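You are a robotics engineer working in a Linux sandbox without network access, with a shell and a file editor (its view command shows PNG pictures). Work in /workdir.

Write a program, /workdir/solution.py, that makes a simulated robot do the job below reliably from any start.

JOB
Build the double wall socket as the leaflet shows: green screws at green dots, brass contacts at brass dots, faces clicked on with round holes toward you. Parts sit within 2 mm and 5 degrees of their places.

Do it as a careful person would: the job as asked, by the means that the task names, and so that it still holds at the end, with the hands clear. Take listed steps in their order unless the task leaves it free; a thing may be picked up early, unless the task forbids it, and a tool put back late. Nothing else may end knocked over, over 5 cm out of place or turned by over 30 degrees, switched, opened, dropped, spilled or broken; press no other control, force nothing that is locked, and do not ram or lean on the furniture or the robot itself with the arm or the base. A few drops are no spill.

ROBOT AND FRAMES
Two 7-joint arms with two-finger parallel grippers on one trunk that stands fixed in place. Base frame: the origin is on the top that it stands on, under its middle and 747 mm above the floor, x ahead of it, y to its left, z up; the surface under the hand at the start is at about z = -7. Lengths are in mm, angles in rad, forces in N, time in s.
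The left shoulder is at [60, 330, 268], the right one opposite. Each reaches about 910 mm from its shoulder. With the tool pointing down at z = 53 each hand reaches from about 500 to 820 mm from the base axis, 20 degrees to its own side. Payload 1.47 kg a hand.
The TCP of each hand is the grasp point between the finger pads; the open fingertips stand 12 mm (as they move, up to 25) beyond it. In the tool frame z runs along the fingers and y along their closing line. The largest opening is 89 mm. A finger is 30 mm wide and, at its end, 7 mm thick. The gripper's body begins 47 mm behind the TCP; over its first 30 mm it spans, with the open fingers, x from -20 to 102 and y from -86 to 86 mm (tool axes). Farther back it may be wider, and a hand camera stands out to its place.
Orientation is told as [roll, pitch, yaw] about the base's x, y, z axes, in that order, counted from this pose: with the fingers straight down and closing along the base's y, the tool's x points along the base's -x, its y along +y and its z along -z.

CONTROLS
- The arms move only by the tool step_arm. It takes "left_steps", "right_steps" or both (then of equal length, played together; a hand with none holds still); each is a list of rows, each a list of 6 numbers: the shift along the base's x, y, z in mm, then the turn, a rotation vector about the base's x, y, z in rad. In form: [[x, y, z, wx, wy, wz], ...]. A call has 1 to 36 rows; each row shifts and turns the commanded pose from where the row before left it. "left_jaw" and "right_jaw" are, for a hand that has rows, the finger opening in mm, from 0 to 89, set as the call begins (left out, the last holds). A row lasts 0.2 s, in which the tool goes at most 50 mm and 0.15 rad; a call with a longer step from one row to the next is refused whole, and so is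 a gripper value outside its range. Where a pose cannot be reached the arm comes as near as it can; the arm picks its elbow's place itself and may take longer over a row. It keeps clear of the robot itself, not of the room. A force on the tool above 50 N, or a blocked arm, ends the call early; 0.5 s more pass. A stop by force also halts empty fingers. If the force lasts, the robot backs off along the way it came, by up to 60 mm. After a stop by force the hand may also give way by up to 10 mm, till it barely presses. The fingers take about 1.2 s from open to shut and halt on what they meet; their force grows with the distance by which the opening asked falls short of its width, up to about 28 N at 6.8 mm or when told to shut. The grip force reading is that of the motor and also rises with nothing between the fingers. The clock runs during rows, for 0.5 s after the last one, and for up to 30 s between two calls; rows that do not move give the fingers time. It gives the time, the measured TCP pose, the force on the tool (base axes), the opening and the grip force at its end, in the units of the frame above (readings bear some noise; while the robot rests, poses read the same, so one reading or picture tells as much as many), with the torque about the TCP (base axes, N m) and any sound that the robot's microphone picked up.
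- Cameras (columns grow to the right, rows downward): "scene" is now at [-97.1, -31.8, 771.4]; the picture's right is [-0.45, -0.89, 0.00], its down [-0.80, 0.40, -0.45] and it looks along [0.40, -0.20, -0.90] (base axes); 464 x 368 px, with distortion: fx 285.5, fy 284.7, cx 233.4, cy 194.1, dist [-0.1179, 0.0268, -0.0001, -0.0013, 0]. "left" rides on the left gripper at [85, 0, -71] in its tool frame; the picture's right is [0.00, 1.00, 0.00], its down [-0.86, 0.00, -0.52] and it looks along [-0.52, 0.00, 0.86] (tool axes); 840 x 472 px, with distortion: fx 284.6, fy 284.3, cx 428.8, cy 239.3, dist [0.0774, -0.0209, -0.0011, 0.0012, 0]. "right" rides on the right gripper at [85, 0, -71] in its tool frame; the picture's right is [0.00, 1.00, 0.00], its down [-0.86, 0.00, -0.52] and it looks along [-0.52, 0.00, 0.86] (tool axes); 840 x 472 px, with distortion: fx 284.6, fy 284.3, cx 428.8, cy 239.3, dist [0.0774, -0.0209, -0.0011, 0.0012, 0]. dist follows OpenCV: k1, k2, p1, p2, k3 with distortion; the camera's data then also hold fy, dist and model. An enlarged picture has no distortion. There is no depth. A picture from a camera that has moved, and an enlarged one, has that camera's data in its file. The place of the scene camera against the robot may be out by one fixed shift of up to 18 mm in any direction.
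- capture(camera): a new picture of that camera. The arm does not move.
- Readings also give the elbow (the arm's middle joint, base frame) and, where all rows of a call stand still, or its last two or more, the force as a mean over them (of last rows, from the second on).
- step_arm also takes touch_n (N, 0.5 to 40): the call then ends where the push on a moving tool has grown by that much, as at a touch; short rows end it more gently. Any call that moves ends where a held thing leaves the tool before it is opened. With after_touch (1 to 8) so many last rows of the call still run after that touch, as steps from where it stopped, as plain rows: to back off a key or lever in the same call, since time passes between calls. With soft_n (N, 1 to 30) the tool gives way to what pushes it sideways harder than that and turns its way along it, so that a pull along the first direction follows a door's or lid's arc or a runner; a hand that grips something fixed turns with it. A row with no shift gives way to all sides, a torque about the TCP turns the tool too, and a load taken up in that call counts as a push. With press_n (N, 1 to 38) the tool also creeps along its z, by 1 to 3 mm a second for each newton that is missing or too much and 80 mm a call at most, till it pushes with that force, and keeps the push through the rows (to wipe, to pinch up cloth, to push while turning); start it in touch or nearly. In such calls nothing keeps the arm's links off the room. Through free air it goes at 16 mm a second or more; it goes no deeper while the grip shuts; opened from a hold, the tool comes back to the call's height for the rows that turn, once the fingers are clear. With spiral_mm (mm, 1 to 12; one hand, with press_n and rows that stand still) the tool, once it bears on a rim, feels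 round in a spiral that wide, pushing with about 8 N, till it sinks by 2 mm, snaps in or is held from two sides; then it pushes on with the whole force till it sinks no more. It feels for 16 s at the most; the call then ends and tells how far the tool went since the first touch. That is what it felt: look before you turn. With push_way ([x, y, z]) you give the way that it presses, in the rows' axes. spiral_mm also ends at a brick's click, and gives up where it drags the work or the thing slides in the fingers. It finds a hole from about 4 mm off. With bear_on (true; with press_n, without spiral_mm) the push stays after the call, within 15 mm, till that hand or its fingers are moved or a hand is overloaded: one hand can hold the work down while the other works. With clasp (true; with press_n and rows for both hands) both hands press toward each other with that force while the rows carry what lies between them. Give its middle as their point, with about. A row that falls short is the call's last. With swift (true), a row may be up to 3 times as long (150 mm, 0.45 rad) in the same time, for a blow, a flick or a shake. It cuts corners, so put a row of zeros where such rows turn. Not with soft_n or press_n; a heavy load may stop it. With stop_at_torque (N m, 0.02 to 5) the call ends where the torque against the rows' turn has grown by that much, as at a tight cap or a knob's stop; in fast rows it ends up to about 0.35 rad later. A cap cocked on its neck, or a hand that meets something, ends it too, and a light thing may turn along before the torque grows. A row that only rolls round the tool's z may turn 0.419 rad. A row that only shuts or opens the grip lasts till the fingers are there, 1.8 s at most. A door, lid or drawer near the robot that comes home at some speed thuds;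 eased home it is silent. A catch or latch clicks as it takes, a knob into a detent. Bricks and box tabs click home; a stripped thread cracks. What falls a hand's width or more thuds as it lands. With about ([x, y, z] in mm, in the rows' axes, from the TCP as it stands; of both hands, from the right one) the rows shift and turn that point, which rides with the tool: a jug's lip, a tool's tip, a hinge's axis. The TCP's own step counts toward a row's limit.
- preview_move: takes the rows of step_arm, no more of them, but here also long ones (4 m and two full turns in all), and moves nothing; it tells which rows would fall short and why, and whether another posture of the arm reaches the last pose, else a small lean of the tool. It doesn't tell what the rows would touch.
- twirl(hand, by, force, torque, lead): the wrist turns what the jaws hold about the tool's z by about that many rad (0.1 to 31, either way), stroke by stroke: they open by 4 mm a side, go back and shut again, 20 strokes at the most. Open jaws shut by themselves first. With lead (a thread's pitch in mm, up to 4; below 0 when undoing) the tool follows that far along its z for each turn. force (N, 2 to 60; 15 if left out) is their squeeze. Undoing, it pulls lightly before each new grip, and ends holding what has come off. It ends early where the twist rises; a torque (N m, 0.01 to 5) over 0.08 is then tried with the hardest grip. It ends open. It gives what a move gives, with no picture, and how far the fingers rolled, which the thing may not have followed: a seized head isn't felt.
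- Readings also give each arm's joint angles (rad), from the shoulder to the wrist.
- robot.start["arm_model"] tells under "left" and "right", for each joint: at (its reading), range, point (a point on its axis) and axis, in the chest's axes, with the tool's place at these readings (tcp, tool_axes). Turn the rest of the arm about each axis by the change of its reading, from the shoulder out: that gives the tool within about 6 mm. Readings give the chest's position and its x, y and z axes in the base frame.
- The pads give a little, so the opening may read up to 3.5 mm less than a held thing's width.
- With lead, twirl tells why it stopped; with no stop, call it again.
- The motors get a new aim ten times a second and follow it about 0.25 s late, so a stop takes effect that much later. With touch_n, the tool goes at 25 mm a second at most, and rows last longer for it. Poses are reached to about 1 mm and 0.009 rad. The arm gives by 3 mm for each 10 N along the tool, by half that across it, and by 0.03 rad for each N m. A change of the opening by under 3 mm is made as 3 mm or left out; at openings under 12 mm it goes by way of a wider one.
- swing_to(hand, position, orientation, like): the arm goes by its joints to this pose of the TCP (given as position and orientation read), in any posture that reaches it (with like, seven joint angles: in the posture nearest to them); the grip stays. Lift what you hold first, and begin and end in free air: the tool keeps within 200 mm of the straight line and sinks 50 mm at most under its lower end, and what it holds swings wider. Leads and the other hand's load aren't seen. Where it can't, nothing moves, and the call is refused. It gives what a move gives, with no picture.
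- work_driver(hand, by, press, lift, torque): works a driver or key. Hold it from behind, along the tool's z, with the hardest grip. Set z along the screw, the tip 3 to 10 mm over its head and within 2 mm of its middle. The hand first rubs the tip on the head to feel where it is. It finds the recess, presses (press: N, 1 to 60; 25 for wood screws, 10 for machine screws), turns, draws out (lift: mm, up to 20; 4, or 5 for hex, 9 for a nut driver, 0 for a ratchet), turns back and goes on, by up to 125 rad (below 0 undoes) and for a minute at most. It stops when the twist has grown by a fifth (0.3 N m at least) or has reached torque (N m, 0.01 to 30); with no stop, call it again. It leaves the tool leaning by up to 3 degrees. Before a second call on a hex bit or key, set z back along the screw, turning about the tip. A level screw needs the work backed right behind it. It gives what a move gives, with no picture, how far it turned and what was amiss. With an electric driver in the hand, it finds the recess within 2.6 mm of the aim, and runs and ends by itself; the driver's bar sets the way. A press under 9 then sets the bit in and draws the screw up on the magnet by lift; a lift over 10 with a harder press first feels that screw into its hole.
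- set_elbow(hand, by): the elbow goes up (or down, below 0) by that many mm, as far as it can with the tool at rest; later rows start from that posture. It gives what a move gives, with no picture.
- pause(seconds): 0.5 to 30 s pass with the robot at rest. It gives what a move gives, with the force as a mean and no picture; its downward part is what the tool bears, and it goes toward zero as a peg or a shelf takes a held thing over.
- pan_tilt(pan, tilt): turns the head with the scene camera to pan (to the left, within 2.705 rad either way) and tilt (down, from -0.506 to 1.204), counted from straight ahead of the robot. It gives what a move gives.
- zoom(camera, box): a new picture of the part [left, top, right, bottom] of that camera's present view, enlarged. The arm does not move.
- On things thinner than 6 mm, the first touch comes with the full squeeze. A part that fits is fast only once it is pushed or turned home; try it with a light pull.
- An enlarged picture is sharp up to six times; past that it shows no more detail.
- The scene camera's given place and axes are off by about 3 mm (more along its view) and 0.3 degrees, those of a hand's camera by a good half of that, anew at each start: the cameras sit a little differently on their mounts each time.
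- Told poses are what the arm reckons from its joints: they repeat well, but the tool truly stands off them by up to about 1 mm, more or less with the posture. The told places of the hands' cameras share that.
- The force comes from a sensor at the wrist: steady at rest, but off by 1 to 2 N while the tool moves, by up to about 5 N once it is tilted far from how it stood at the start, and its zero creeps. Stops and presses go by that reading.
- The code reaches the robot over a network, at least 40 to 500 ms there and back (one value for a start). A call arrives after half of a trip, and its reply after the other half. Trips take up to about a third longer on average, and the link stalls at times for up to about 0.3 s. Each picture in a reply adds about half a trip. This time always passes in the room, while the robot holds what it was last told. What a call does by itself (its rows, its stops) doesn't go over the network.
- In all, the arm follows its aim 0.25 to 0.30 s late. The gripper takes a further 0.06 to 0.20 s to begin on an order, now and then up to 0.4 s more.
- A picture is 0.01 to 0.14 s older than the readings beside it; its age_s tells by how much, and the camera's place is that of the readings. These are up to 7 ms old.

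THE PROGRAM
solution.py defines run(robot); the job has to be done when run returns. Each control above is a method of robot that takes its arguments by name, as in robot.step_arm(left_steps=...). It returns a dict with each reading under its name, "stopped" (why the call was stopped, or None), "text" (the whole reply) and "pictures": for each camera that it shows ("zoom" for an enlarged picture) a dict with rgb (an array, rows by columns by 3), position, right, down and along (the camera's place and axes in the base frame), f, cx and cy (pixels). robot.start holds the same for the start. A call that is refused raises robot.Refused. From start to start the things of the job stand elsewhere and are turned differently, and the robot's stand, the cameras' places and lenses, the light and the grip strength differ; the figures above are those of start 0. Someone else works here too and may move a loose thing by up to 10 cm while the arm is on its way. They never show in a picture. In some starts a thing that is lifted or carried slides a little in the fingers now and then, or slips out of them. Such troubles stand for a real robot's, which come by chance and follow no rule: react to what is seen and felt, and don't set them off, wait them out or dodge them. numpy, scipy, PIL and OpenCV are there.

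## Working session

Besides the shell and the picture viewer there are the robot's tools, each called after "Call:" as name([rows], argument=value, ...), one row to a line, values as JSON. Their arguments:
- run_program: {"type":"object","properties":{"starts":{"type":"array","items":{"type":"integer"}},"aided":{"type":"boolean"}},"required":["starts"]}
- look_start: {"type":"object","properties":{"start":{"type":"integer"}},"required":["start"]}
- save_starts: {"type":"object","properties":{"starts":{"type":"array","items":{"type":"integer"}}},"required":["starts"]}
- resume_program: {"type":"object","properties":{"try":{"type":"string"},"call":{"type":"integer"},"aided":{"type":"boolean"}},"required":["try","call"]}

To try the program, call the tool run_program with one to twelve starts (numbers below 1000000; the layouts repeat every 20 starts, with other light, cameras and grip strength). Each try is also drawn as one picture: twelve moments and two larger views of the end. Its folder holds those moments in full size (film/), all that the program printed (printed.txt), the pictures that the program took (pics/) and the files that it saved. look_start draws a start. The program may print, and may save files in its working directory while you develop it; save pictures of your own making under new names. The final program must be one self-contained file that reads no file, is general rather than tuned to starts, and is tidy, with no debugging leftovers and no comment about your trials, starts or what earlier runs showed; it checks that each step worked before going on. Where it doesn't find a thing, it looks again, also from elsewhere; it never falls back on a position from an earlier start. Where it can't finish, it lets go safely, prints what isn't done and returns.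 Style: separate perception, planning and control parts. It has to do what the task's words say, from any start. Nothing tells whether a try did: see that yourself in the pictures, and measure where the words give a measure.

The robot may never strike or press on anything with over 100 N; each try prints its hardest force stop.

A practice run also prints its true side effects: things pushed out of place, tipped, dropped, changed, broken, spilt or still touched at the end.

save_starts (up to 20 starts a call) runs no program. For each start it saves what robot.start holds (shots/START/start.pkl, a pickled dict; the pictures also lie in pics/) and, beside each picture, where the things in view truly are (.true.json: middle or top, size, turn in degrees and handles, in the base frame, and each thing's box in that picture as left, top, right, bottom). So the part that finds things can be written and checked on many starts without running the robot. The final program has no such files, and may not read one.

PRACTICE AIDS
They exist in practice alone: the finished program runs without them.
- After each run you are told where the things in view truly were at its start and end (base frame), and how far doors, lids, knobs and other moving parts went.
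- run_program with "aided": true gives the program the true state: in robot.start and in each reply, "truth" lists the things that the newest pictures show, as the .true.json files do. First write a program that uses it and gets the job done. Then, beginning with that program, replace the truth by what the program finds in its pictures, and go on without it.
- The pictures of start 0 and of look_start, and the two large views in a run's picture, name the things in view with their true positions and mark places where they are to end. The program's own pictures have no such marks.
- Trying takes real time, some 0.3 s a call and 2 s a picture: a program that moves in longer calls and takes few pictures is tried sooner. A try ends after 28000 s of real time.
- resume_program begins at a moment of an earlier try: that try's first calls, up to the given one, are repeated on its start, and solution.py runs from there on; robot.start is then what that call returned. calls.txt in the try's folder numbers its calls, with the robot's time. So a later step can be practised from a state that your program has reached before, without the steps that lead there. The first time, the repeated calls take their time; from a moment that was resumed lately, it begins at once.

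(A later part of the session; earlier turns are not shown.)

```bash
cd /workdir/dev; cat src/30_find.py
```

```text
def ramp(values, low, high):
    return np.clip((values - low) / (high - low), 0, 1)


def tones(view):
    """For each colour class, how much each pixel belongs to it. Brightness is taken against the blue table's."""
    red, green, blue = cv2.split(view.smooth)
    warmth = (red - blue) / (red + blue + 10)
    table = ramp(warmth, -0.26, -0.44) * ramp(blue - green, 0, 8)
    level = (red + green + blue) / 3 / (np.median(blue[table > 0.9]) if (table > 0.9).mean() > 0.01 else 130)
    lit, plain = ramp(level, 0.1, 0.25), (1 - table) * ramp(warmth, 0.33, 0.23)
    ink = cv2.morphologyEx(level, cv2.MORPH_BLACKHAT, np.ones((9, 9))) * plain
    return {"table": table,
            "plain": plain,
            "dark": plain * ramp(level, 1.1, 0.6),
            "light": plain * ramp(level, 0.55, 0.9),
            "grey": plain * ramp(warmth, 0.14, 0.06) * ramp(level, 1.65, 1.35),
            "print": plain * ramp(cv2.blur(ink, (41, 41)), 0.03, 0.06),
            "warm": lit * ramp(warmth, 0.13, 0.25),
            "yellow": lit * ramp(warmth, 0.3, 0.45),
            "brass": np.maximum(ramp(warmth, 0.0, 0.2), ramp(level, 1.15, 1.4)),
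            "green": ramp((green - red) / (green + red + 10), 0.06, 0.2) * ramp(green - 0.75 * blue, 0, 8)}


def level_grid(low, high, cell):
    """Points (row, column, 3) at zero height, with x along the columns and y along the rows."""
    return np.dstack(np.meshgrid(np.arange(low[0], high[0], cell), np.arange(low[1], high[1], cell), [0.0]))


CELL = 2.0
UPRIGHT = 0


@lru_cache(maxsize=None)
def resting_poses(shape):
    """The ways a shape can lie on a level top at zero height, with its middle over the origin; upright comes first."""
    planes = np.unique(ConvexHull(shape.corners).equations.round(3), axis=0)
    downs = [-UP]
    for plane in planes:
        height = -(plane[:3] @ shape.middle + plane[3])
        others = planes[planes[:, :3] @ plane[:3] < 0.95]
        margins = -(others @ [*(shape.middle + height * plane[:3]), 1])
        steady = (margins > 0.09 * height * np.linalg.norm(np.cross(others[:, :3], plane[:3]), axis=1)).all()
        if steady and (np.array(downs) @ plane[:3]).max() < 0.95:
            downs.append(plane[:3])
    poses = [pose(turn=Rotation.align_vectors([-UP], [down])[0].as_rotvec()) @ pose(-shape.middle) for down in downs]
    return [raised(place, -apply(place, shape.corners)[:, 2].min()) for place in poses]


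def nearest_rest(shape, place):
    return int(np.argmax([place[2, :3] @ rest[2, :3] for rest in resting_poses(shape)]))


def turned(shape, place, turn):
    """The pose turned about the shape's middle by a rotation vector in base axes."""
    middle = apply(place, shape.middle)
    return pose(middle, turn) @ shifted(place, -middle)


def set_down(shape, place, floor, eye):
    """The pose laid on its nearest resting side and slid along the line of sight until it lies on a floor."""
    up = place[:3, :3] @ resting_poses(shape)[nearest_rest(shape, place)][2, :3]
    place = turned(shape, place, unit(np.cross(up, UP)) * np.arccos(min(up[2], 1)))
    sight = apply(place, shape.middle) - eye
    return shifted(place, sight * (floor - apply(place, shape.corners)[:, 2].min()) / sight[2])


@lru_cache(maxsize=None)
def stencil(shape, rest):
    """Two heights, and the masks of a resting shape's plan at these heights and of a band round it."""
    place = resting_poses(shape)[rest]
    top = apply(place, shape.corners)[:, 2].max()
    reach = CELL * np.ceil((shape.radius + 8) / CELL)
    grid = level_grid((-reach, -reach), (reach + 1, reach + 1), CELL)
    heights = np.linspace(0.4, top - 0.4, 20)
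    solid = np.array([shape.distance(apply(inverse(place), grid.reshape(-1, 3) + UP * height)) < 0.5
                      for height in heights]).reshape(20, *grid.shape[:2])
    outside = cv2.distanceTransform((~solid.any(0)).astype(np.uint8), cv2.DIST_L2, 5) * CELL
    masks = [solid[:3].any(0), solid[-4:].any(0), (outside > 2.5) & (outside < 7.5)]
    return (heights[1], heights[-2]), [(mask / mask.sum()).astype(np.float32) for mask in masks]


def spot(view, kind, floor, rest, least):
    """Rough poses at which the colours in a picture fit a part that rests at this height, each after its score."""
    shape, eye = kind.shape, origin(view.camera)
    heights, masks = stencil(shape, rest)
    rows, columns = view.rgb.shape[:2]
    ground = view.on_level([(0, 0), (columns, 0), (0, rows), (columns, rows)], floor)[:, :2]
    reach = 1.15 * (eye[2] - floor) + shape.radius
    grid = level_grid(np.maximum(ground.min(0), eye[:2] - reach), np.minimum(ground.max(0), eye[:2] + reach), CELL)
    low, high = [view.tone(kind.tone, grid + UP * (floor + height)) for height in heights]
    layers = [0.5 * low, 0.5 * high, -np.minimum(low, high)]
    middle = len(masks[0]) // 2
    yaws = np.arange(0, 180 if rest == UPRIGHT else 360, 7.5)
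    scores = np.array([sum(cv2.filter2D(layer, -1, cv2.warpAffine(mask, turn, mask.shape)) for layer, mask in zip(layers, masks))
                       for turn in (cv2.getRotationMatrix2D((middle, middle), -yaw, 1) for yaw in yaws)])
    best = scores.max(0) * view.contains(view.project(grid + UP * floor))
    found = []
    while best.max() > least and len(found) < 12:
        cell = np.unravel_index(best.argmax(), best.shape)
        yaw = np.radians(yaws[scores[:, cell[0], cell[1]].argmax()])
        found.append((best[cell], flat_pose(grid[cell] + UP * floor, yaw) @ resting_poses(shape)[rest]))
        best[np.linalg.norm(grid - grid[cell], axis=-1) < 0.7 * shape.radius] = 0
    return found


def top_share(view, tone, shape, place, bodies):
    """How much the visible upper sides of a shape are of a colour class. Other sides mirror what lies round them."""
    points, normals = shape.surface
    points = apply(place, points[normals @ place[2, :3] > 0.45][:250])
    points = points[view.sees(points, [*bodies, (shape, place)])]
    return float(view.tone(tone, points[None]).mean()) if len(points) else 0.0


def mark_evidence(view, kind, place):
    """From -1 to 1: whether the part's mark is seen where this pose puts it rather than where half a turn would."""
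    if kind.mark is None or tilt_of(place) > 0.6:
        return 0.5
    tone, points = kind.mark
    points = (np.array(points)[:, None] + block(0.7, 0.7, [0])).reshape(-1, 3)
    here, there = [view.tone(tone, apply(place @ flat_pose((0, 0, 0), yaw), points)[None]).mean() for yaw in (0, PI)]
    return float(here - there)


def fit_lying(view, kind, guess, floor, bodies):
    """Fits a thing that most likely rests on this floor. A contact is too small for a picture to tell its distance."""
    if floor is None:
        return fit_pose(view, kind.shape, guess, bodies)
    x, y, *_, yaw = guess.spread
    resting = Guess(set_down(kind.shape, guess.pose, floor, origin(view.camera)),
                    (x, y, 0.1 if kind in CONTACTS else 0.6, 0.002, 0.002, yaw))
    return fit_either(view, kind.shape, resting, guess, bodies)


def looks_right(view, kind, fit, bodies, known):
    """Whether outline, colour and mark are those of this kind. Less is asked of a thing that is known to lie there."""
    tone, share, mark = (kind.tone, 0.25, -0.2) if known else (kind.proof, 0.45, 0.2)
    return (fit.support > 0.38 and fit.count > 60 and mark_evidence(view, kind, fit.pose) > mark
            and top_share(view, tone, kind.shape, fit.pose, bodies) > share)


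def recognise(view, kind, guesses, floor, bodies, known=False):
    """The fit of a thing of this kind that explains most of what is seen about these guesses, or None."""
    fits = [fit_lying(view, kind, guess, floor, bodies) for guess in guesses]
    return max((fit for fit in fits if looks_right(view, kind, fit, bodies, known)),
               key=lambda fit: (fit.support - 0.3) * fit.count, default=None)


def find_leaflets(view, table):
    """The poses of the leaflets in a picture: printed white sheets that rise from the table along a straight edge."""
    grid = level_grid((250, -1200), (950, 900), 6.0) + UP * table
    foot = grid[view.tone("table", grid - [5, 0, 0]) * view.tone("light", grid + [5, 0, 0]) > 0.5]
    foot = foot[::1 + len(foot) // 500]
    across = np.linspace(-200, 200, 11)
    probes = [("table", [(-10, y, 0) for y in across]), ("light", [(4, y, 7) for y in across]),
              ("table", [(4, y, 7) for y in (-240, -225, 225, 240)]),
              ("print", [(0.56 * z, y, z) for y in across[1::2] for z in (50, 125, 200)])]
    places = np.array([flat_pose(point, yaw) for point in foot for yaw in np.linspace(-0.6, 0.6, 31)]).reshape(-1, 4, 4)
    if not len(places):
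        return []
    scores = np.ones(len(places))
    for tone, points in probes:
        points = np.array(points) @ places[:, :3, :3].transpose(0, 2, 1) + places[:, None, :3, 3]
        scores *= np.where(view.contains(view.project(points)), view.tone(tone, points), 0.75).mean(1)
    found = []
    while scores.max() > 0.45:
        found.append(places[scores.argmax()])
        scores[np.linalg.norm(places[:, :3, 3] - origin(found[-1]), axis=1) < 350] = 0
    return found


@dataclass(eq=False)
class Thing:
    kind: Kind
    pose: np.ndarray
    step: Step = None  # in which it has been built in

    @property
    def body(self):
        return self.kind.shape, self.pose

    @property
    def middle(self):
        return apply(self.pose, self.kind.shape.middle)

    @property
    def corners(self):
        return apply(self.pose, self.kind.shape.corners)

    def plan_gaps(self, points):
        """How far each point is from the thing's outline as seen from above; negative within it."""
        sides = ConvexHull(self.corners[:, :2]).equations
        return (np.atleast_2d(points)[:, :2] @ sides[:, :2].T + sides[:, 2]).max(1)

    def plan_gap(self, points):
        return self.plan_gaps(points).min()


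class Bench:
    """What is known of the table and the things on it."""
    CORNERS = (-150, -900), (800, 900)
    LEVELS = (0, 10, 20)  # heights over the table at which empty space is mapped

    def __init__(self):
        self.table = -6.0  # a first guess, until the jig has been measured
        self.leaflets, self.things = [], []
        self.last_seen = {}  # for a kind, where one of its parts was lost
        self.misses = []  # the (hand, tool pose) of the grasps that have failed in the present step
        self.grid = level_grid(*self.CORNERS, CELL)
        self.empty = np.zeros((len(self.LEVELS), *self.grid.shape[:2]), bool)

    def all_of(self, kind):
        return [thing for thing in self.things if thing.kind is kind]

    def loose(self, kind):
        return [thing for thing in self.all_of(kind) if not thing.step]

    def built_in(self):
        return [thing for thing in self.things if thing.step]

    def missing(self):
        return [kind for kind, count in KIT.items() if len(self.all_of(kind)) < count]

    def to_do(self):
        return [step for step in STEPS if all(thing.step is not step for thing in self.things)]

    @property
    def jig(self):
        return self.all_of(JIG)[0]

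    def tray_under(self, thing):
        return next((tray for tray in self.all_of(TRAY) if thing.kind in CONTACTS and tray.plan_gap(thing.middle) < 0), None)

    def floor_under(self, thing):
        """The height that a thing most likely rests at. The jig has none: it is what tells the table's height."""
        tray = self.tray_under(thing)
        return tray.pose[2, 3] if tray else None if thing.kind is JIG else self.table

    def round(self, thing, reach=60.0):
        """The (shape, pose) of the other things round a thing."""
        return [other.body for other in self.things
                if other is not thing and level_gap(other.middle, thing.middle) < reach + other.kind.shape.radius]

    def put(self, thing, place):
        """Gives a thing a new pose; what lies in the jig or the tray goes along."""
        change = place @ inverse(thing.pose)
        for other in [other for other in self.things if self.tray_under(other) is thing or other.step and thing.kind is JIG]:
            other.pose = change @ other.pose
        thing.pose = place
        if thing.kind is JIG:
            self.table = apply(place, (0, 0, JIG.shape.corners[:, 2].min()))[2]

    def lose(self, thing):
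        self.things.remove(thing)
        self.last_seen[thing.kind] = thing.middle

    def forget_loose(self):
        self.things = self.all_of(JIG) + self.built_in()

    def tall_bodies(self):
        """The leaflets, and the wall that runs behind them square to the jig."""
        bodies = [(LEAFLET, place) for place in self.leaflets]
        for jig in self.all_of(JIG) if bodies else ():
            behind = max(apply(inverse(jig.pose) @ place, LEAFLET.corners)[:, 0].max() for place in self.leaflets)
            bodies.append((WALL, jig.pose @ pose((behind, 0, 0))))
        return bodies

    def note_surroundings(self, view):
        """Maps the space through which this picture shows the table, and keeps the leaflets that don't stand in it."""
        for empty, level in zip(self.empty, self.LEVELS):
            points = self.grid + UP * (self.table + level)
            steep = level_gap(points, origin(view.camera)) < 1.2 * (view.camera[2, 3] - self.table)
            empty |= steep & (view.tone("table", points) > 0.7)
        self.leaflets += [place for place in find_leaflets(view, self.table)
                          if all(gap(place, known)[0] > 25 for known in self.leaflets)]
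        room, footprint = self.room(), level_grid((40, -150), (180, 160), 20).reshape(-1, 3)
        self.leaflets = [place for place in self.leaflets if np.mean(room(apply(place, footprint)) > 0) < 0.15]

    def room(self):
        """A function that gives for points their level distance from all that isn't bare table; negative on that."""
        bare = self.empty.all(0)
        inside, outside = [cv2.distanceTransform(mask.astype(np.uint8), cv2.DIST_L2, 5) for mask in (bare, ~bare)]
        distances = (inside - outside) * CELL
        return lambda points: look_up(distances, (points[None, :, :2] - self.CORNERS[0]) / CELL)[0]
```

```bash
cd /workdir/dev; cat src/40_plan.py src/50_grasp.py
```

```text
# ======================================================================================================================
# Planning
# ======================================================================================================================

DOWN = np.diag([-1.0, 1.0, -1.0, 1.0])  # the tool's attitude at zero roll, pitch and yaw
HIGH = 370.0  # at this TCP height the hand clears everything on the table
HEADROOM = 52.0  # over the table, what travels clears the parts and the jig
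JOINT_MARGIN = 0.04
TURNS = np.array([0, 1, -1, 2, -2, 3, -3, 4]) * PI / 4

# Spheres (centre, radius) round the gripper's body and camera, in the tool frame.
HAND_SPHERES = np.array([(0, 0, -72, 28), (0, 50, -62, 28), (0, -50, -62, 28), (45, 0, -78, 28), (80, 0, -72, 30),
                         (0, 0, -120, 50), (0, 0, -185, 46)], float)


def tool_pose(place, yaw, lean=(0, 0)):
    """The tool pointing down, turned by yaw, then leant by a level rotation vector."""
    return pose(place, (*lean, 0)) @ flat_pose((0, 0, 0), yaw) @ DOWN


def yaw_and_lean(tool):
    lean = unit(np.cross(UP, -tool[:3, 2])) * tilt_of(tool @ DOWN)
    return yaw_of(pose(turn=-lean) @ tool @ DOWN), lean[:2]


def backed_off(tool, rise):
    """The tool drawn back along its fingers until it is that much higher."""
    return tool @ pose((0, 0, rise / tool[2, 2]))


def line(start, goal, step, turn_step):
    """Evenly spaced poses after start up to goal."""
    shift, turn = origin(goal) - origin(start), turn_between(start, goal)
    count = max(1, int(np.ceil(max(np.linalg.norm(shift) / step, np.linalg.norm(turn) / turn_step))))
    attitude = shifted(start, -origin(start))
    return [pose(origin(start) + shift * share, turn * share) @ attitude for share in np.arange(1, count + 1) / count]


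class Chain:
    """The kinematics of one arm."""

    def __init__(self, start, hand):
        model = start["arm_model"][hand]
        chest = frame_of(start["chest position"], start["chest axes"])
        self.home = np.array(model["at"])
        self.low, self.high = np.array(model["range"]).T
        self.points = apply(chest, model["point"])
        self.axes = unit(model["axis"]) @ chest[:3, :3].T
        self.tool = chest @ frame_of(model["tcp"], model["tool_axes"])
        self.cross = np.cross(np.eye(3), self.axes[:, None])
        self.base = self.points[0, :2]
        self.sense = -np.sign(self.axes[0, 2])  # the two arms count their upright joints in opposite ways

    def forward(self, angles):
        """The tool pose, and a point on each joint's axis with its direction."""
        change = (angles - self.home)[:, None, None]
        turns = np.eye(3) + np.sin(change) * self.cross + (1 - np.cos(change)) * self.cross @ self.cross
        frame, points, axes = np.eye(4), np.empty((7, 3)), np.empty((7, 3))
        turn, shift = frame[:3, :3], frame[:3, 3]
        for joint in range(7):
            points[joint], axes[joint] = turn @ self.points[joint] + shift, turn @ self.axes[joint]
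            turn[:] = turn @ turns[joint]
            shift[:] = points[joint] - turn @ self.points[joint]
        return frame @ self.tool, points, axes

    def solve(self, angles, goal):
        """The posture that reaches goal with the least joint motion, or None if that leaves a joint's range."""
        for _ in range(25):
            tool, points, axes = self.forward(angles)
            miss = np.r_[(origin(goal) - origin(tool)) / 300, turn_between(tool, goal)]
            if np.abs(miss).max() < 2e-3:
                return angles if self.slack(angles) > 0 else None
            jacobian = np.vstack([np.cross(axes, origin(tool) - points).T / 300, axes.T])
            step = jacobian.T @ np.linalg.solve(jacobian @ jacobian.T + 1e-3 * np.eye(6), miss)
            angles = angles + step / max(1, np.abs(step).max() / 0.4)
        return None

    def slack(self, angles):
        return min((angles - self.low).min(), (self.high - angles).min())

    def bearing(self, tool):
        """Distance and direction of the tool from the arm's base."""
        offset = origin(tool)[:2] - self.base
        return np.linalg.norm(offset), np.arctan2(offset[1], offset[0])

    def natural(self, goal):
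        """The posture with the elbow up that reaches goal, or None."""
        direction = self.bearing(goal @ pose((0, 0, -200)))[1]
        wrist = wrap(yaw_and_lean(goal)[0] - direction - PI)
        angles = self.solve(np.array([-self.sense * direction, 0, 0, 2.2, 0, 1, self.sense * wrist]), goal)
        return angles if angles is not None and self.slack(angles) > JOINT_MARGIN else None


def column_distance(points, place, heights):
    """Distances of points from an upright line segment."""
    return np.hypot(np.linalg.norm(points[:, :2] - place, axis=1), points[:, 2] - np.clip(points[:, 2], *heights))


def arm_clearance(bench, chain, angles):
    """The least room between the arm and the table, the leaflets, the mast and the two arms' columns."""
    tool, joints, _ = chain.forward(angles)
    hand = np.vstack([apply(tool, HAND_SPHERES[:, :3]), joints[5]])
    centres = np.vstack([hand, np.linspace(joints[3], joints[5], 5)[:-1]])
    radii = np.r_[HAND_SPHERES[:, 3], [48] * 5]
    other_base = chain.base * [1, -1]
    distances = [centres[:, 2] - bench.table - 22, column_distance(centres, (0, 0), (0, 800)) - 45,
                 column_distance(centres, other_base, (0, 200)) - 52, column_distance(centres, other_base, (230, 560)) - 80,
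                 *[shape.distance(apply(inverse(place), centres)) - 8 for shape, place in bench.tall_bodies()]]
    own_column = column_distance(hand, chain.base, (0, 280)) - 52 - radii[:len(hand)]
    return min((np.array(distances) - radii).min(), own_column.min())


def trace(bench, chain, angles, path, load=None):
    """The posture at the end of a path, or None if the arm or its load (points in the tool frame) can't follow it."""
    least = min(0.0, arm_clearance(bench, chain, angles) - 2)
    for tool in path:
        angles = chain.solve(angles, tool)
        if angles is None or arm_clearance(bench, chain, angles) < least:
            return None
        if load is not None and load_clearance(bench, chain, apply(tool, load)) < 0:
            return None
    return angles


def load_clearance(bench, chain, points):
    columns = [column_distance(points, place, (0, 300)).min() - 52 for place in (chain.base, chain.base * [1, -1], (0, 0))]
    return min(*columns, *[shape.distance(apply(inverse(place), points)).min() - 4 for shape, place in bench.tall_bodies()])


def crossings(chain, angles, start, goal):
    """Ways from start to goal, straight and curved round the arm's base; the wrist turns the way that it has room."""
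    (yaw, lean), (last_yaw, last_lean) = yaw_and_lean(start), yaw_and_lean(goal)
    (radius, direction), (last_radius, last_direction) = chain.bearing(start), chain.bearing(goal)
    wrist = chain.sense * angles[6] - (last_direction - direction)
    spin = wrap(wrist + last_yaw - yaw) - wrist
    count = 2 + int(max(gap(start, goal)[0] / 45, abs(spin) / 0.3, np.linalg.norm(last_lean - lean) / 0.15))
    shares = np.arange(1, count + 1) / count
    straight = origin(start) + np.outer(shares, origin(goal) - origin(start))
    directions = direction + shares * (last_direction - direction)
    for bulge in (None, 0, 90, -90):
        places = straight.copy()
        if bulge is not None:
            radii = radius + shares * (last_radius - radius) + bulge * np.sin(PI * shares)
            places[:, :2] = chain.base + radii[:, None] * np.c_[np.cos(directions), np.sin(directions)]
        yield [tool_pose(place, yaw + share * spin, lean + share * (last_lean - lean))
               for place, share in zip(places, shares)]


def direct_routes(bench, chain, angles, start, goal, load):
    """Clear paths between two poses over the work, lowest first, each with the posture it ends in."""
    for level in (None, 190.0, HIGH):
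        ends = [tool if level is None else at_height(tool, max(level, tool[2, 3])) for tool in (start, goal)]
        for crossing in crossings(chain, angles, *ends):
            crossing = [raised(tool, max(0, bench.table + HEADROOM - 3 - apply(tool, load)[:, 2].min()))
                        for tool in [ends[0], *crossing]]
            path = [*line(start, crossing[0], 60, 0.3), *crossing[1:], *line(crossing[-1], goal, 60, 0.3)]
            last = trace(bench, chain, angles, path, load)
            if last is not None:
                yield path, last


def routes(bench, chain, angles, start, goal, load):
    """A few direct paths, then detours by way of open places in front of the arm."""
    for path, _ in itertools.islice(direct_routes(bench, chain, angles, start, goal, load), 0, 9, 2):
        yield path
    for share, end in itertools.product((0.3, 1.0), (start, goal)):
        halt = tool_pose((chain.base[0] + 290, share * chain.base[1], 240), yaw_and_lean(end)[0])
        for path, posture in itertools.islice(direct_routes(bench, chain, angles, start, halt, load), 1):
            for rest, _ in itertools.islice(direct_routes(bench, chain, posture, halt, goal, load), 1):
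                yield path + rest

@dataclass
class Grasp:
    tool: np.ndarray
    width: float  # of the part between the pads
    opening: float  # with which the fingers come down
    cost: float


@lru_cache(maxsize=64)
def finger_points(opening):
    fingers = finger_shape(opening)
    return np.vstack([fingers.corners, fingers.sample(fingers.creases())[0][::4]])


def finger_clearance(tool, opening, bodies):
    fingers, points = finger_shape(opening), apply(tool, finger_points(opening))
    return min((min(shape.distance(apply(inverse(place), points)).min(),
                    fingers.distance(apply(inverse(tool) @ place, shape.corners)).min()) for shape, place in bodies),
               default=np.inf)


def hold_on(thing, site, tool):
    """How well the pads hold a site: by the area that they cover of it, and by how near that is to its centre."""
    shares = np.linspace(-0.95, 0.95, 20)
    points = np.insert(np.array(list(itertools.product(shares, shares))), site.axis, 0, axis=1) * site.half
    local = apply(inverse(tool) @ thing.pose, points + site.centre)
    covered = (np.abs(local[:, 0]) < 14) & (local[:, 2] < tip_reach(2 * site.half[site.axis]) - 1)
    if not covered.any():
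        return 0.0
    area = covered.mean() * 4 * np.prod(np.delete(site.half, site.axis))
    return area / (area + 30) / (1 + np.linalg.norm(points[covered].mean(0)) / 20)


def site_poses(thing, site, pitches, slides, heights):
    """Tool poses with a site between the pads, each with its pitch from the steepest way down."""
    centre, bottom = apply(thing.pose, site.centre), thing.corners[:, 2].min()
    tips = finger_shape(2 * site.half[site.axis] + 6, False).corners
    for side, pitch in itertools.product((1, -1), pitches):
        closing = side * thing.pose[:3, site.axis]
        along = unit(np.cross(UP, closing))
        tool = frame_of(centre, [along, closing, np.cross(along, closing)]) @ pose(turn=(0, pitch, 0))
        tool = tool @ pose((np.clip(14 * pitch, -10, 10), 0, -20))
        for slide, height in itertools.product(slides, heights):
            yield shifted(tool, slide * along + UP * (bottom + height - apply(tool, tips)[:, 2].min())), pitch


def fitting_poses(thing):
    """The tool poses square on a part, from which it can be built in."""
    handling = thing.kind.handling
    site = handling.sites[0]
    height = handling.tip_height + tip_reach(2 * site.half[1] + 6)
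    return [(thing.pose @ tool_pose((slide, site.centre[1], height), yaw), 0.0) for slide in handling.slides for yaw in (0, PI)]


def is_steep(tool):
    """Whether the fingers point down far enough, and close levelly enough, to work on the table."""
    return tool[2, 2] < -0.3 and abs(tool[2, 1]) < 0.4


def grasps(bench, thing, site, poses):
    """Those of the tool poses at which the fingers have room and find a hold."""
    width, room = 2 * site.half[site.axis], bench.room()
    bodies = bench.round(thing, thing.kind.shape.radius + 40)
    for tool, pitch in poses:
        hold = hold_on(thing, site, tool)
        if hold < 0.1 or not is_steep(tool):
            continue
        openings = [width + spare for spare in (thing.kind.handling.spare, 7, 4.5)]
        clearance, opening = max((min(finger_clearance(tool, opening, bodies), 1.5), opening) for opening in openings)
        if clearance > -0.3 and finger_clearance(tool, width + 3, [thing.body]) > -0.3:
            tips = [(x, side * (opening / 2 + y), 25) for x in range(-15, 16, 5) for y in (2, 7) for side in (1, -1)]
            crowded = np.mean(room(apply(tool, tips)) < 0)
            lever = level_gap(apply(tool, (0, 0, 20)), thing.middle)
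            yield Grasp(tool, width, opening, abs(pitch) - 2 * hold - 0.3 * clearance + crowded + lever / 100)


def miss_cost(bench, hand, tool):
    """How much a grasp has in common with those that have failed: the hand, the place and the attitude."""
    return sum((hand == other) + np.less(gap(tool, miss), (5, 0.1)) @ [1.5, 0.5] for other, miss in bench.misses)


def reaches(bench, chain, tool):
    """Whether the arm can work at this pose and stand back from it."""
    postures = (chain.natural(place) for place in (tool, backed_off(tool, HEADROOM)))
    return all(angles is not None and arm_clearance(bench, chain, angles) > 0 for angles in postures)


def seat_pose(bench, step):
    """Where a step's part has to go: its seat in the jig, shifted and turned as the parts that guide it are."""
    offsets = [(0, 0, 0)] if JIG in step.guides else []
    for thing in bench.built_in():
        if thing.kind in step.guides and abs(thing.step.seat[1] - step.seat[1]) < 30:
            offset = inverse(bench.jig.pose @ pose(thing.step.seat)) @ thing.pose
            offsets.append((*offset[:2, 3], yaw_of(offset)))
    x, y, yaw = np.mean(offsets, axis=0)
    return bench.jig.pose @ flat_pose(np.add(step.seat, (x, y, 0)), yaw)


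@dataclass
class Move:
    hand: str
    thing: Thing
    grasp: Grasp
    targets: list  # the poses in which the thing may be left, the best first
    cost: float


def fitting_moves(bench, chains, thing, seat):
    """The ways to carry a part straight to its seat; chains names the hands, the one at work first."""
    for grasp in grasps(bench, thing, thing.kind.handling.sites[0], fitting_poses(thing)):
        for rank, (hand, chain) in enumerate(chains.items()):
            if all(reaches(bench, chain, tool) for tool in (grasp.tool, seat @ inverse(thing.pose) @ grasp.tool)):
                cost = grasp.cost + 0.8 * rank + chain.bearing(grasp.tool)[0] / 2000 + miss_cost(bench, hand, grasp.tool)
                yield Move(hand, thing, grasp, [seat], cost)


def free_spots(bench, chains, thing):
    """Places on the bare table with room for this thing and the hand, well apart and the handiest first."""
    points = bench.grid[::5, ::5].reshape(-1, 3) + UP * bench.table
    radius = thing.kind.shape.radius
    room = np.min([bench.room()(points),
                   *[other.plan_gaps(points) - 18 for other in bench.things if other is not thing]], axis=0)
    elbow_room = np.min([level_gap(points, (0, 0)), *[level_gap(points, chain.base) for chain in chains.values()],
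                         *[shape.distance(apply(inverse(place), points)) + 60 for shape, place in bench.tall_bodies()]], axis=0)
    cost = (0.5 * level_gap(points, thing.middle) + 0.5 * level_gap(points, bench.jig.middle)
            - 4 * np.minimum(room, radius + 25) - 5 * np.minimum(elbow_room, 230))
    cost[room < max(radius, 45)] = np.inf
    spots = []
    while np.isfinite(cost.min()) and len(spots) < 6:
        spots.append(points[cost.argmin()])
        cost[level_gap(points, spots[-1]) < 70] = np.inf
    return spots


def resting_places(bench, shape, rest, spots):
    """Poses in which a shape lies on a given side at these spots."""
    return [flat_pose(place, yaw_of(bench.jig.pose) + turn) @ resting_poses(shape)[rest] for place in spots for turn in TURNS]


def within_reach(bench, chain, grip, targets):
    """The first few of a thing's resting places in which the arm can leave it when it holds it with this grip."""
    def fits(tool):
        return apply(tool, block(13, 10, [24.5]))[:, 2].min() > bench.table - 1 and is_steep(tool) and reaches(bench, chain, tool)

    return list(itertools.islice((target for target in targets if fits(target @ inverse(grip))), 10))


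def staging_moves(bench, chains, thing, seat):
    """The ways to lay a part on a free spot from where it can be built in, or else to lay it nearer to upright."""
    shape, sites = thing.kind.shape, thing.kind.handling.sites
    pitches = np.radians([0, 15, -15, 25, -25, 35, -35, 45, -45, 55, -55, 65, -65])
    choices = [*grasps(bench, thing, sites[0], fitting_poses(thing))]
    for site in sites:
        if abs(thing.pose[2, site.axis]) < 0.4:
            choices += grasps(bench, thing, site, site_poses(thing, site, pitches, (0, 8, -8, 18, -18), (1.2,)))
    moves = sorted((Move(hand, thing, grasp, [], grasp.cost + 0.1 * rank + miss_cost(bench, hand, grasp.tool))
                    for grasp in choices for rank, hand in enumerate(chains)), key=lambda move: move.cost)
    spots = free_spots(bench, chains, thing)
    uprightness = [lying[2, 2] for lying in resting_poses(shape)]
    rests = [rest for rest in np.argsort(uprightness)[::-1] if rest == UPRIGHT or uprightness[rest] > thing.pose[2, 2] + 0.3]
    for rest in rests:
        targets = [target for target in resting_places(bench, shape, rest, spots)
                   if rest != UPRIGHT or any(fitting_moves(bench, chains, Thing(thing.kind, target), seat))]
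        for move in moves:
            if reaches(bench, chains[move.hand], move.grasp.tool):
                move.targets = within_reach(bench, chains[move.hand], inverse(move.grasp.tool) @ thing.pose, targets)
                if move.targets:
                    yield move
```

```bash
cd /workdir/dev; cat src/60_control.py; cat x_log.py src/x_log.py 2>/dev/null; cat lg.sh; cat ed.py; cat build.py
```

```text
# ======================================================================================================================
# Control
# ======================================================================================================================

class Setback(Exception):
    """A step went wrong in a way that another try may mend."""


class Arm:
    """Moves one arm, works its gripper and takes pictures with its camera."""

    def __init__(self, robot, bench, hand):
        self.robot, self.bench, self.hand = robot, bench, hand
        self.side = 1 if hand == "left" else -1
        self.chain = Chain(robot.start, hand)
        self.snapped = False  # whether something has been heard to snap since this was last cleared
        self.read(robot.start)
        self.aim = self.tool  # the commanded pose, on which the next rows build
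        self.unloaded = self.force  # the force as last read in free air
        self.lens = robot.capture(camera=hand)["pictures"][hand]
        self.mount = inverse(self.tool) @ camera_pose(self.lens)
        self.correction = np.eye(4)  # from the told to the true camera
        self.parked = self.calibrated = False

    def read(self, reply):
        def reading(name):
            return np.array(reply[f"{self.hand}_{name}"], float)

        self.tool = pose(reading("position"), Rotation.from_euler("xyz", reading("orientation")).as_rotvec()) @ DOWN
        self.angles, self.force, self.opening = reading("joint angles"), reading("ft_force"), float(reading("opening"))
        self.snapped |= "snap" in str(reply.get("heard"))

    def rows(self, path):
        """The steps along a path, in whole tenths of a millimetre and thousandths of a radian, so that none is lost."""
        rows, reached = [], self.aim
        for goal in path:
            shift, turn = (origin(goal) - origin(reached)).round(1), turn_between(reached, goal).round(3)
            rows.append([*map(float, shift), *map(float, turn)])
            reached = pose(origin(reached) + shift, turn) @ shifted(reached, -origin(reached))
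        return {f"{self.hand}_steps": rows}, reached

    def can_follow(self, path):
        """Asks the robot whether it reaches these poses without meeting itself."""
        path = path[::-1][::1 + len(path) // 36][::-1]
        try:
            return "short" not in self.robot.preview_move(**self.rows(path)[0])["text"]
        except self.robot.Refused:
            return False

    def step(self, path, **options):
        """Plays poses as rows and tells why they ended early, if they did."""
        for first in range(0, len(path), 36):
            (rows, reached), start = self.rows(path[first:first + 36]), self.aim
            reply = self.robot.step_arm(**rows, **options)
            self.read(reply)
            self.aim = reached
            if reply["stopped"]:
                way = unit(origin(self.aim) - origin(start))
                on_line = shifted(self.aim, way * (way @ (origin(self.tool) - origin(self.aim))))
                self.aim = on_line if "row's line" in reply["stopped"] and near(on_line, self.tool) else self.tool
                return reply["stopped"]
        return None

    def follow(self, path, step=35.0, turn_step=0.14):
        """Moves through free air."""
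        poses = [tool for start, goal in zip([self.aim, *path], path) for tool in line(start, goal, step, turn_step)]
        for _ in range(3):
            stopped = self.step([*poses, path[-1]])
            if stopped:
                raise Setback(stopped)
            if near(self.tool, self.aim):
                self.unloaded = self.force
                return
            self.aim = self.tool
            poses = line(self.aim, path[-1], step, turn_step)
        raise Setback(f"the {self.hand} arm falls short of a pose")

    def feel(self, *legs, force=4.0):
        """Moves along legs (goal, length of a row) until it touches something; tells whether it did."""
        starts = [self.aim, *[goal for goal, _ in legs]]
        stopped = self.step([tool for start, (goal, step) in zip(starts, legs) for tool in line(start, goal, step, 0.03)],
                            touch_n=force)
        if stopped and "as was asked" not in stopped:
            raise Setback(stopped)
        return bool(stopped)

    def settle(self, goal):
        """Creeps to goal, and learns from where the tool ends how far the reckoned aim has drifted."""
        self.follow([goal], 1.0, 0.01)
        self.aim = shifted(self.aim, 0.5 * (origin(self.tool) - origin(self.aim)))

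    def press(self, most, lowest=-np.inf):
        """From a touch, goes down step by step, giving way sideways, up to a force, a height or a snap."""
        for _ in range(20):
            push = self.force - self.unloaded
            if self.snapped or push[2] > most - 4 or self.tool[2, 3] < lowest:
                return
            self.step([shifted(self.aim, [*np.clip(0.22 * push[:2], -1, 1), -1.3])])

    def wait(self):
        self.step([self.aim] * 5)

    def set_jaw(self, opening):
        self.step([self.aim], **{f"{self.hand}_jaw": float(np.clip(opening, 0, 89))})

    def open_wide(self):
        if self.opening < 85:
            self.set_jaw(89)

    def swing(self, goal, like):
        orientation = Rotation.from_matrix((goal @ DOWN)[:3, :3]).as_euler("xyz")
        self.read(self.robot.swing_to(hand=self.hand, position=origin(goal).tolist(), orientation=orientation.tolist(),
                                      like=like.tolist()))
        self.aim = self.tool

    def straighten(self):
        """Brings the elbow back up where long moves have let it wander."""
        like = self.chain.natural(self.aim)
        if like is not None and 0.25 < np.abs(like - self.angles).max() < 2:
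            postures = np.linspace(self.angles, like, 7)
            if all(arm_clearance(self.bench, self.chain, angles) > 0 and self.chain.forward(angles)[0][2, 3]
                   > min(self.tool[2, 3] - 4, self.bench.table + 100) for angles in postures):
                with suppress(self.robot.Refused):
                    self.swing(self.aim, like)

    def travel(self, goal, load=None, then=()):
        """Goes over the work to goal if that, and the poses to follow then, can be reached; tells whether it went."""
        tips = finger_shape(self.opening, False).corners
        load = tips if load is None else np.vstack([tips, load])
        for path in routes(self.bench, self.chain, self.angles, self.aim, goal, load):
            if self.can_follow([*path, *then]):
                self.parked = False
                self.follow(path, 46.0)
                return True
        return False

    def park(self):
        """Goes up and out to its own side, where it is out of the other arm's way."""
        goal = tool_pose((self.chain.base[0] + 60, self.chain.base[1] + self.side * 380, HIGH), -self.side * PI / 2)
        if not self.parked and not self.travel(goal):
            raise Setback(f"the {self.hand} arm finds no way to its side")
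        self.parked = True

    def view(self, box=None):
        """An undistorted picture of the whole field of view, or of a box in it."""
        box = box or [0, 0, *self.lens["rgb"].shape[1::-1]]
        picture = self.robot.zoom(camera=self.hand, box=box)["pictures"]["zoom"]
        return View(picture, camera_pose(picture) @ self.correction, [(finger_shape(self.opening), self.tool)])

    def close_up(self, points, margin=0.0):
        """An enlarged picture that holds these points with a margin round them."""
        points = (points[:, None] + block(margin, margin, [0])).reshape(-1, 3)
        return self.view(zoom_box(self.lens, apply(inverse(self.tool @ self.mount), points)))

    def calibrate(self):
        """Finds from the fingers' outlines how the camera truly sits on the gripper."""
        errors = []
        for opening in (30, 50, 70, 89):
            self.set_jaw(opening)
            self.step([self.aim])
            fingers = finger_shape(self.opening, False)
            view = self.close_up(apply(self.tool, fingers.corners))
            view.screens = []
            fit = fit_pose(view, fingers, Guess(self.tool, (2.5, 2.5, 2.5, 0.003, 0.003, 0.003)))
            if fit.support > 0.3:
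                errors.append(twist_of(inverse(view.camera) @ self.tool @ inverse(fit.pose) @ view.camera))
        if errors:
            self.correction = pose(*np.median(errors, axis=0).reshape(2, 3))
            self.mount = self.mount @ self.correction
            self.calibrated = True


class Team:
    """The two arms. One works while the other waits at its own side."""

    def __init__(self, robot, bench):
        self.arm, self.idle = [Arm(robot, bench, hand) for hand in ("left", "right")]

    @property
    def chains(self):
        return {arm.hand: arm.chain for arm in (self.arm, self.idle)}

    def rise(self):
        """Lifts both hands over everything; the one that is nearer to the middle is to work first."""
        self.arm, self.idle = sorted((self.arm, self.idle), key=lambda arm: arm.side * arm.tool[1, 3])
        for arm in (self.arm, self.idle):
            with suppress(Setback):
                arm.follow([at_height(arm.aim, max(HIGH, arm.aim[2, 3]))])

    def use(self, hand):
        if hand != self.arm.hand:
            self.arm, self.idle = self.idle, self.arm
        self.idle.park()
        return self.arm


def near(first, second):
    """Whether two tool poses agree as well as the arm can hold a pose."""
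    distance, angle = gap(first, second)
    return distance < 2.2 and angle < 0.022


# ---- development logging (not part of the final program)
import pickle,time,traceback,sys
np.set_printoptions(precision=2,suppress=True,linewidth=200)
_T={};_L=None;_S={'t':0,'n':0,'v':0,'depth':0,'truth':[]};_views=[]
def _six(T): return np.r_[origin(T),np.degrees(Rotation.from_matrix(T[:3,:3]).as_euler('xyz'))].round(2).tolist()
def _log(*a):
    print(f"{_S['n']:4d} {_S['t']:6.1f} v{_S['v']-1:<3d}"+' '*_S['depth'],*a,file=_L,flush=True)
def _fmt(x):
    if isinstance(x,np.ndarray): return str(_six(x) if x.shape==(4,4) else x.round(1) if x.size<8 else x.shape)
    if isinstance(x,Thing): return f'{x.kind.name}@{_six(x.pose)}'
    if isinstance(x,Kind): return x.name
    if isinstance(x,Step): return f'{x.kind.name}{x.seat}'
    if isinstance(x,Move): return f'{x.hand} {_fmt(x.thing)} tool{_six(x.grasp.tool@DOWN)} w{x.grasp.width} o{x.grasp.opening} c{x.cost:.2f} ->{_six(x.targets[0])}'
    if isinstance(x,Fit): return f'fit{_six(x.pose)} s{x.support:.2f} n{x.count}'
    if isinstance(x,(View,list,tuple)): return '.'
    return str(x)
def _wrap(cls,name,after=None):
    f=getattr(cls,name)
    def g(self,*a,**k):
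        _log(f'>{name}',*map(_fmt,a));_S['depth']+=1
        try: r=f(self,*a,**k)
        except Setback as e: _log(f'!{name}',e);raise
        finally: _S['depth']-=1
        if r is not None or after: _log(f'<{name}',_fmt(r),after(self,*a) if after else '')
        return r
    setattr(cls,name,g)
for _n in('install','stage','secure'): _wrap(Builder,_n)
for _n in('take','lay_down','insert','let_go','press_on','free_hand'): _wrap(Handler,_n)
_rel=lambda b,t:_six(inverse(b.jig.pose@pose(t.step.seat if t.step else (0,0,0)))@t.pose)
_wrap(Scout,'misfit',lambda s,t,st:f'{t.kind.name} rel {_six(inverse(s.bench.jig.pose@pose(st.seat))@t.pose)}')
for _n in('search_near','look_round'): _wrap(Scout,_n)
_wrap(Scout,'confirm',lambda s,t:_fmt(t)+f' table {s.bench.table:.1f}')
_wrap(Scout,'survey',lambda s,*a:f'table {s.bench.table:.1f} missing {[k.name for k in s.bench.missing()]} leaflets {[_six(p)[:2] for p in s.bench.leaflets]}\n'+'\n'.join('        '+_fmt(t) for t in s.bench.things))
_wrap(Scout,'measure_work',lambda s,*a:f'jig {_six(s.bench.jig.pose)} '+' '.join(f'{t.kind.name[:4]}{_rel(s.bench,t)[:2]}' for t in sorted(s.bench.built_in(),key=lambda t:STEPS.index(t.step))))
_wrap(Scout,'measure_grip')
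_st=lambda s,*a:f'tool {_six(s.tool@DOWN)} off {origin(s.tool)-origin(s.aim)} F {s.force} o {s.opening}'
for _n in('feel','settle','swing'): _wrap(Arm,_n,_st)
for _n in('travel',): _wrap(Arm,_n)
_wrap(Arm,'calibrate',lambda s:_six(s.correction))
_fit0=fit_pose
def fit_pose(view,shape,guess,*a,**k):
    r=_fit0(view,shape,guess,*a,**k)
    _log('  fit',next((q.name for q in KIT if q.shape is shape),'fingers'),_fmt(r),'d',np.round(_six(inverse(guess.pose)@r.pose),1));return r
_lr0=looks_right
def looks_right(view,kind,fit,bodies,known):
    r=_lr0(view,kind,fit,bodies,known)
    if fit.support>.3: _log('  looks',kind.name,r,known,f's{fit.support:.2f} n{fit.count}',' '.join(f'{t}:{top_share(view,t,kind.shape,fit.pose,bodies):.2f}' for t in(kind.tone,kind.proof,'table')),f'mark {mark_evidence(view,kind,fit.pose):.2f}')
    return r
_v0=Arm.view
def _view(self,box=None):
    v=_v0(self,box);_S['v']+=1
    _views.append(dict(hand=self.hand,jpg=cv2.imencode('.jpg',v.rgb.astype(np.uint8),[1,96,cv2.IMWRITE_JPEG_SAMPLING_FACTOR,cv2.IMWRITE_JPEG_SAMPLING_FACTOR_444])[1],camera=v.camera,f=v.focal,c=v.centre,tool=self.tool,opening=self.opening,truth=_S['truth'],table=self.bench.table,leaflets=list(self.bench.leaflets),things=[(t.kind.name,t.pose,STEPS.index(t.step) if t.step else None) for t in self.bench.things]))
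    return v
Arm.view=_view
class _Spy:
    def __init__(s,r): s._r=r;s.start=r.start;s.Refused=r.Refused
    def __getattr__(s,n):
        def f(**k):
            _S['n']+=1;t0=time.time()
            try: r=getattr(s._r,n)(**k)
            except s.Refused as e: _log('REFUSED',n,e);raise
            _T[n]=_T.get(n,0)+time.time()-t0
            _S['t']=r.get('time_s',_S['t']);_S['truth']=r.get('truth',[])
            if r.get('stopped') and 'as was asked' not in r['stopped']: _log('STOP',r['stopped'])
            if r.get('heard'): _log('HEARD',r['heard'])
            if n=='preview_move' and 'short' in r['text']: _log('PREVIEW',r['text'][:300])
            if n=='step_arm' and sys._getframe(2).f_code.co_name=='press':
                h='left' if 'left_steps' in k else 'right';_log('   p',r[h+'_position'],r[h+'_ft_force'])
            return r
        return f
_run0=run
Builder.TRIES=5
def run(robot):
    global _L
    _L=open('log.txt','w');t=time.time();c=time.process_time()
    try: _run0(_Spy(robot))
    except Exception: traceback.print_exc(file=_L);print(traceback.format_exc()[-500:])
    print(f"calls {_S['n']} views {_S['v']} real {time.time()-t:.0f} cpu {time.process_time()-c:.0f}")
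    _log(_T)
    pickle.dump(_views,open('views.pkl','wb'))
#!/bin/bash
# usage: lg.sh run pattern before after [n-th match]
grep -v "  fit \|looks \|swing\|settle\|>feel\|>measure\|>let_go\|<travel True\|>confirm\|>misfit" /workdir/runs/*$1/log.txt | grep -m${5:-1} -B$3 -A$4 "$2" | cut -c1-${W:-210}
import glob
def sub(old,new,count=1):
    hits=[f for f in sorted(glob.glob('/workdir/dev/src/*.py')) if old in open(f).read()]
    assert len(hits)==1,(len(hits),old)
    s=open(hits[0]).read();assert count is None or s.count(old)==count,(s.count(old),old)
    open(hits[0],'w').write(s.replace(old,new))
def between(start,end,new):
    hits=[f for f in sorted(glob.glob('/workdir/dev/src/*.py')) if start in open(f).read()]
    assert len(hits)==1,(len(hits),start)
    s=open(hits[0]).read();assert s.count(start)==1,start;i=s.index(start);j=s.index(end,i+1) if end else len(s)
    open(hits[0],'w').write(s[:i]+new+s[j:])
"""usage: build.py [extra files...]  -> /workdir/solution.py = src/*.py + extras"""
import glob,sys
s=''.join(open(f).read() for f in sorted(glob.glob('/workdir/dev/src/*.py'))).rstrip()+'\n'
for f in sys.argv[1:]: s+='\n\n'+open(f).read()
open('/workdir/solution.py','w').write(s)
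```

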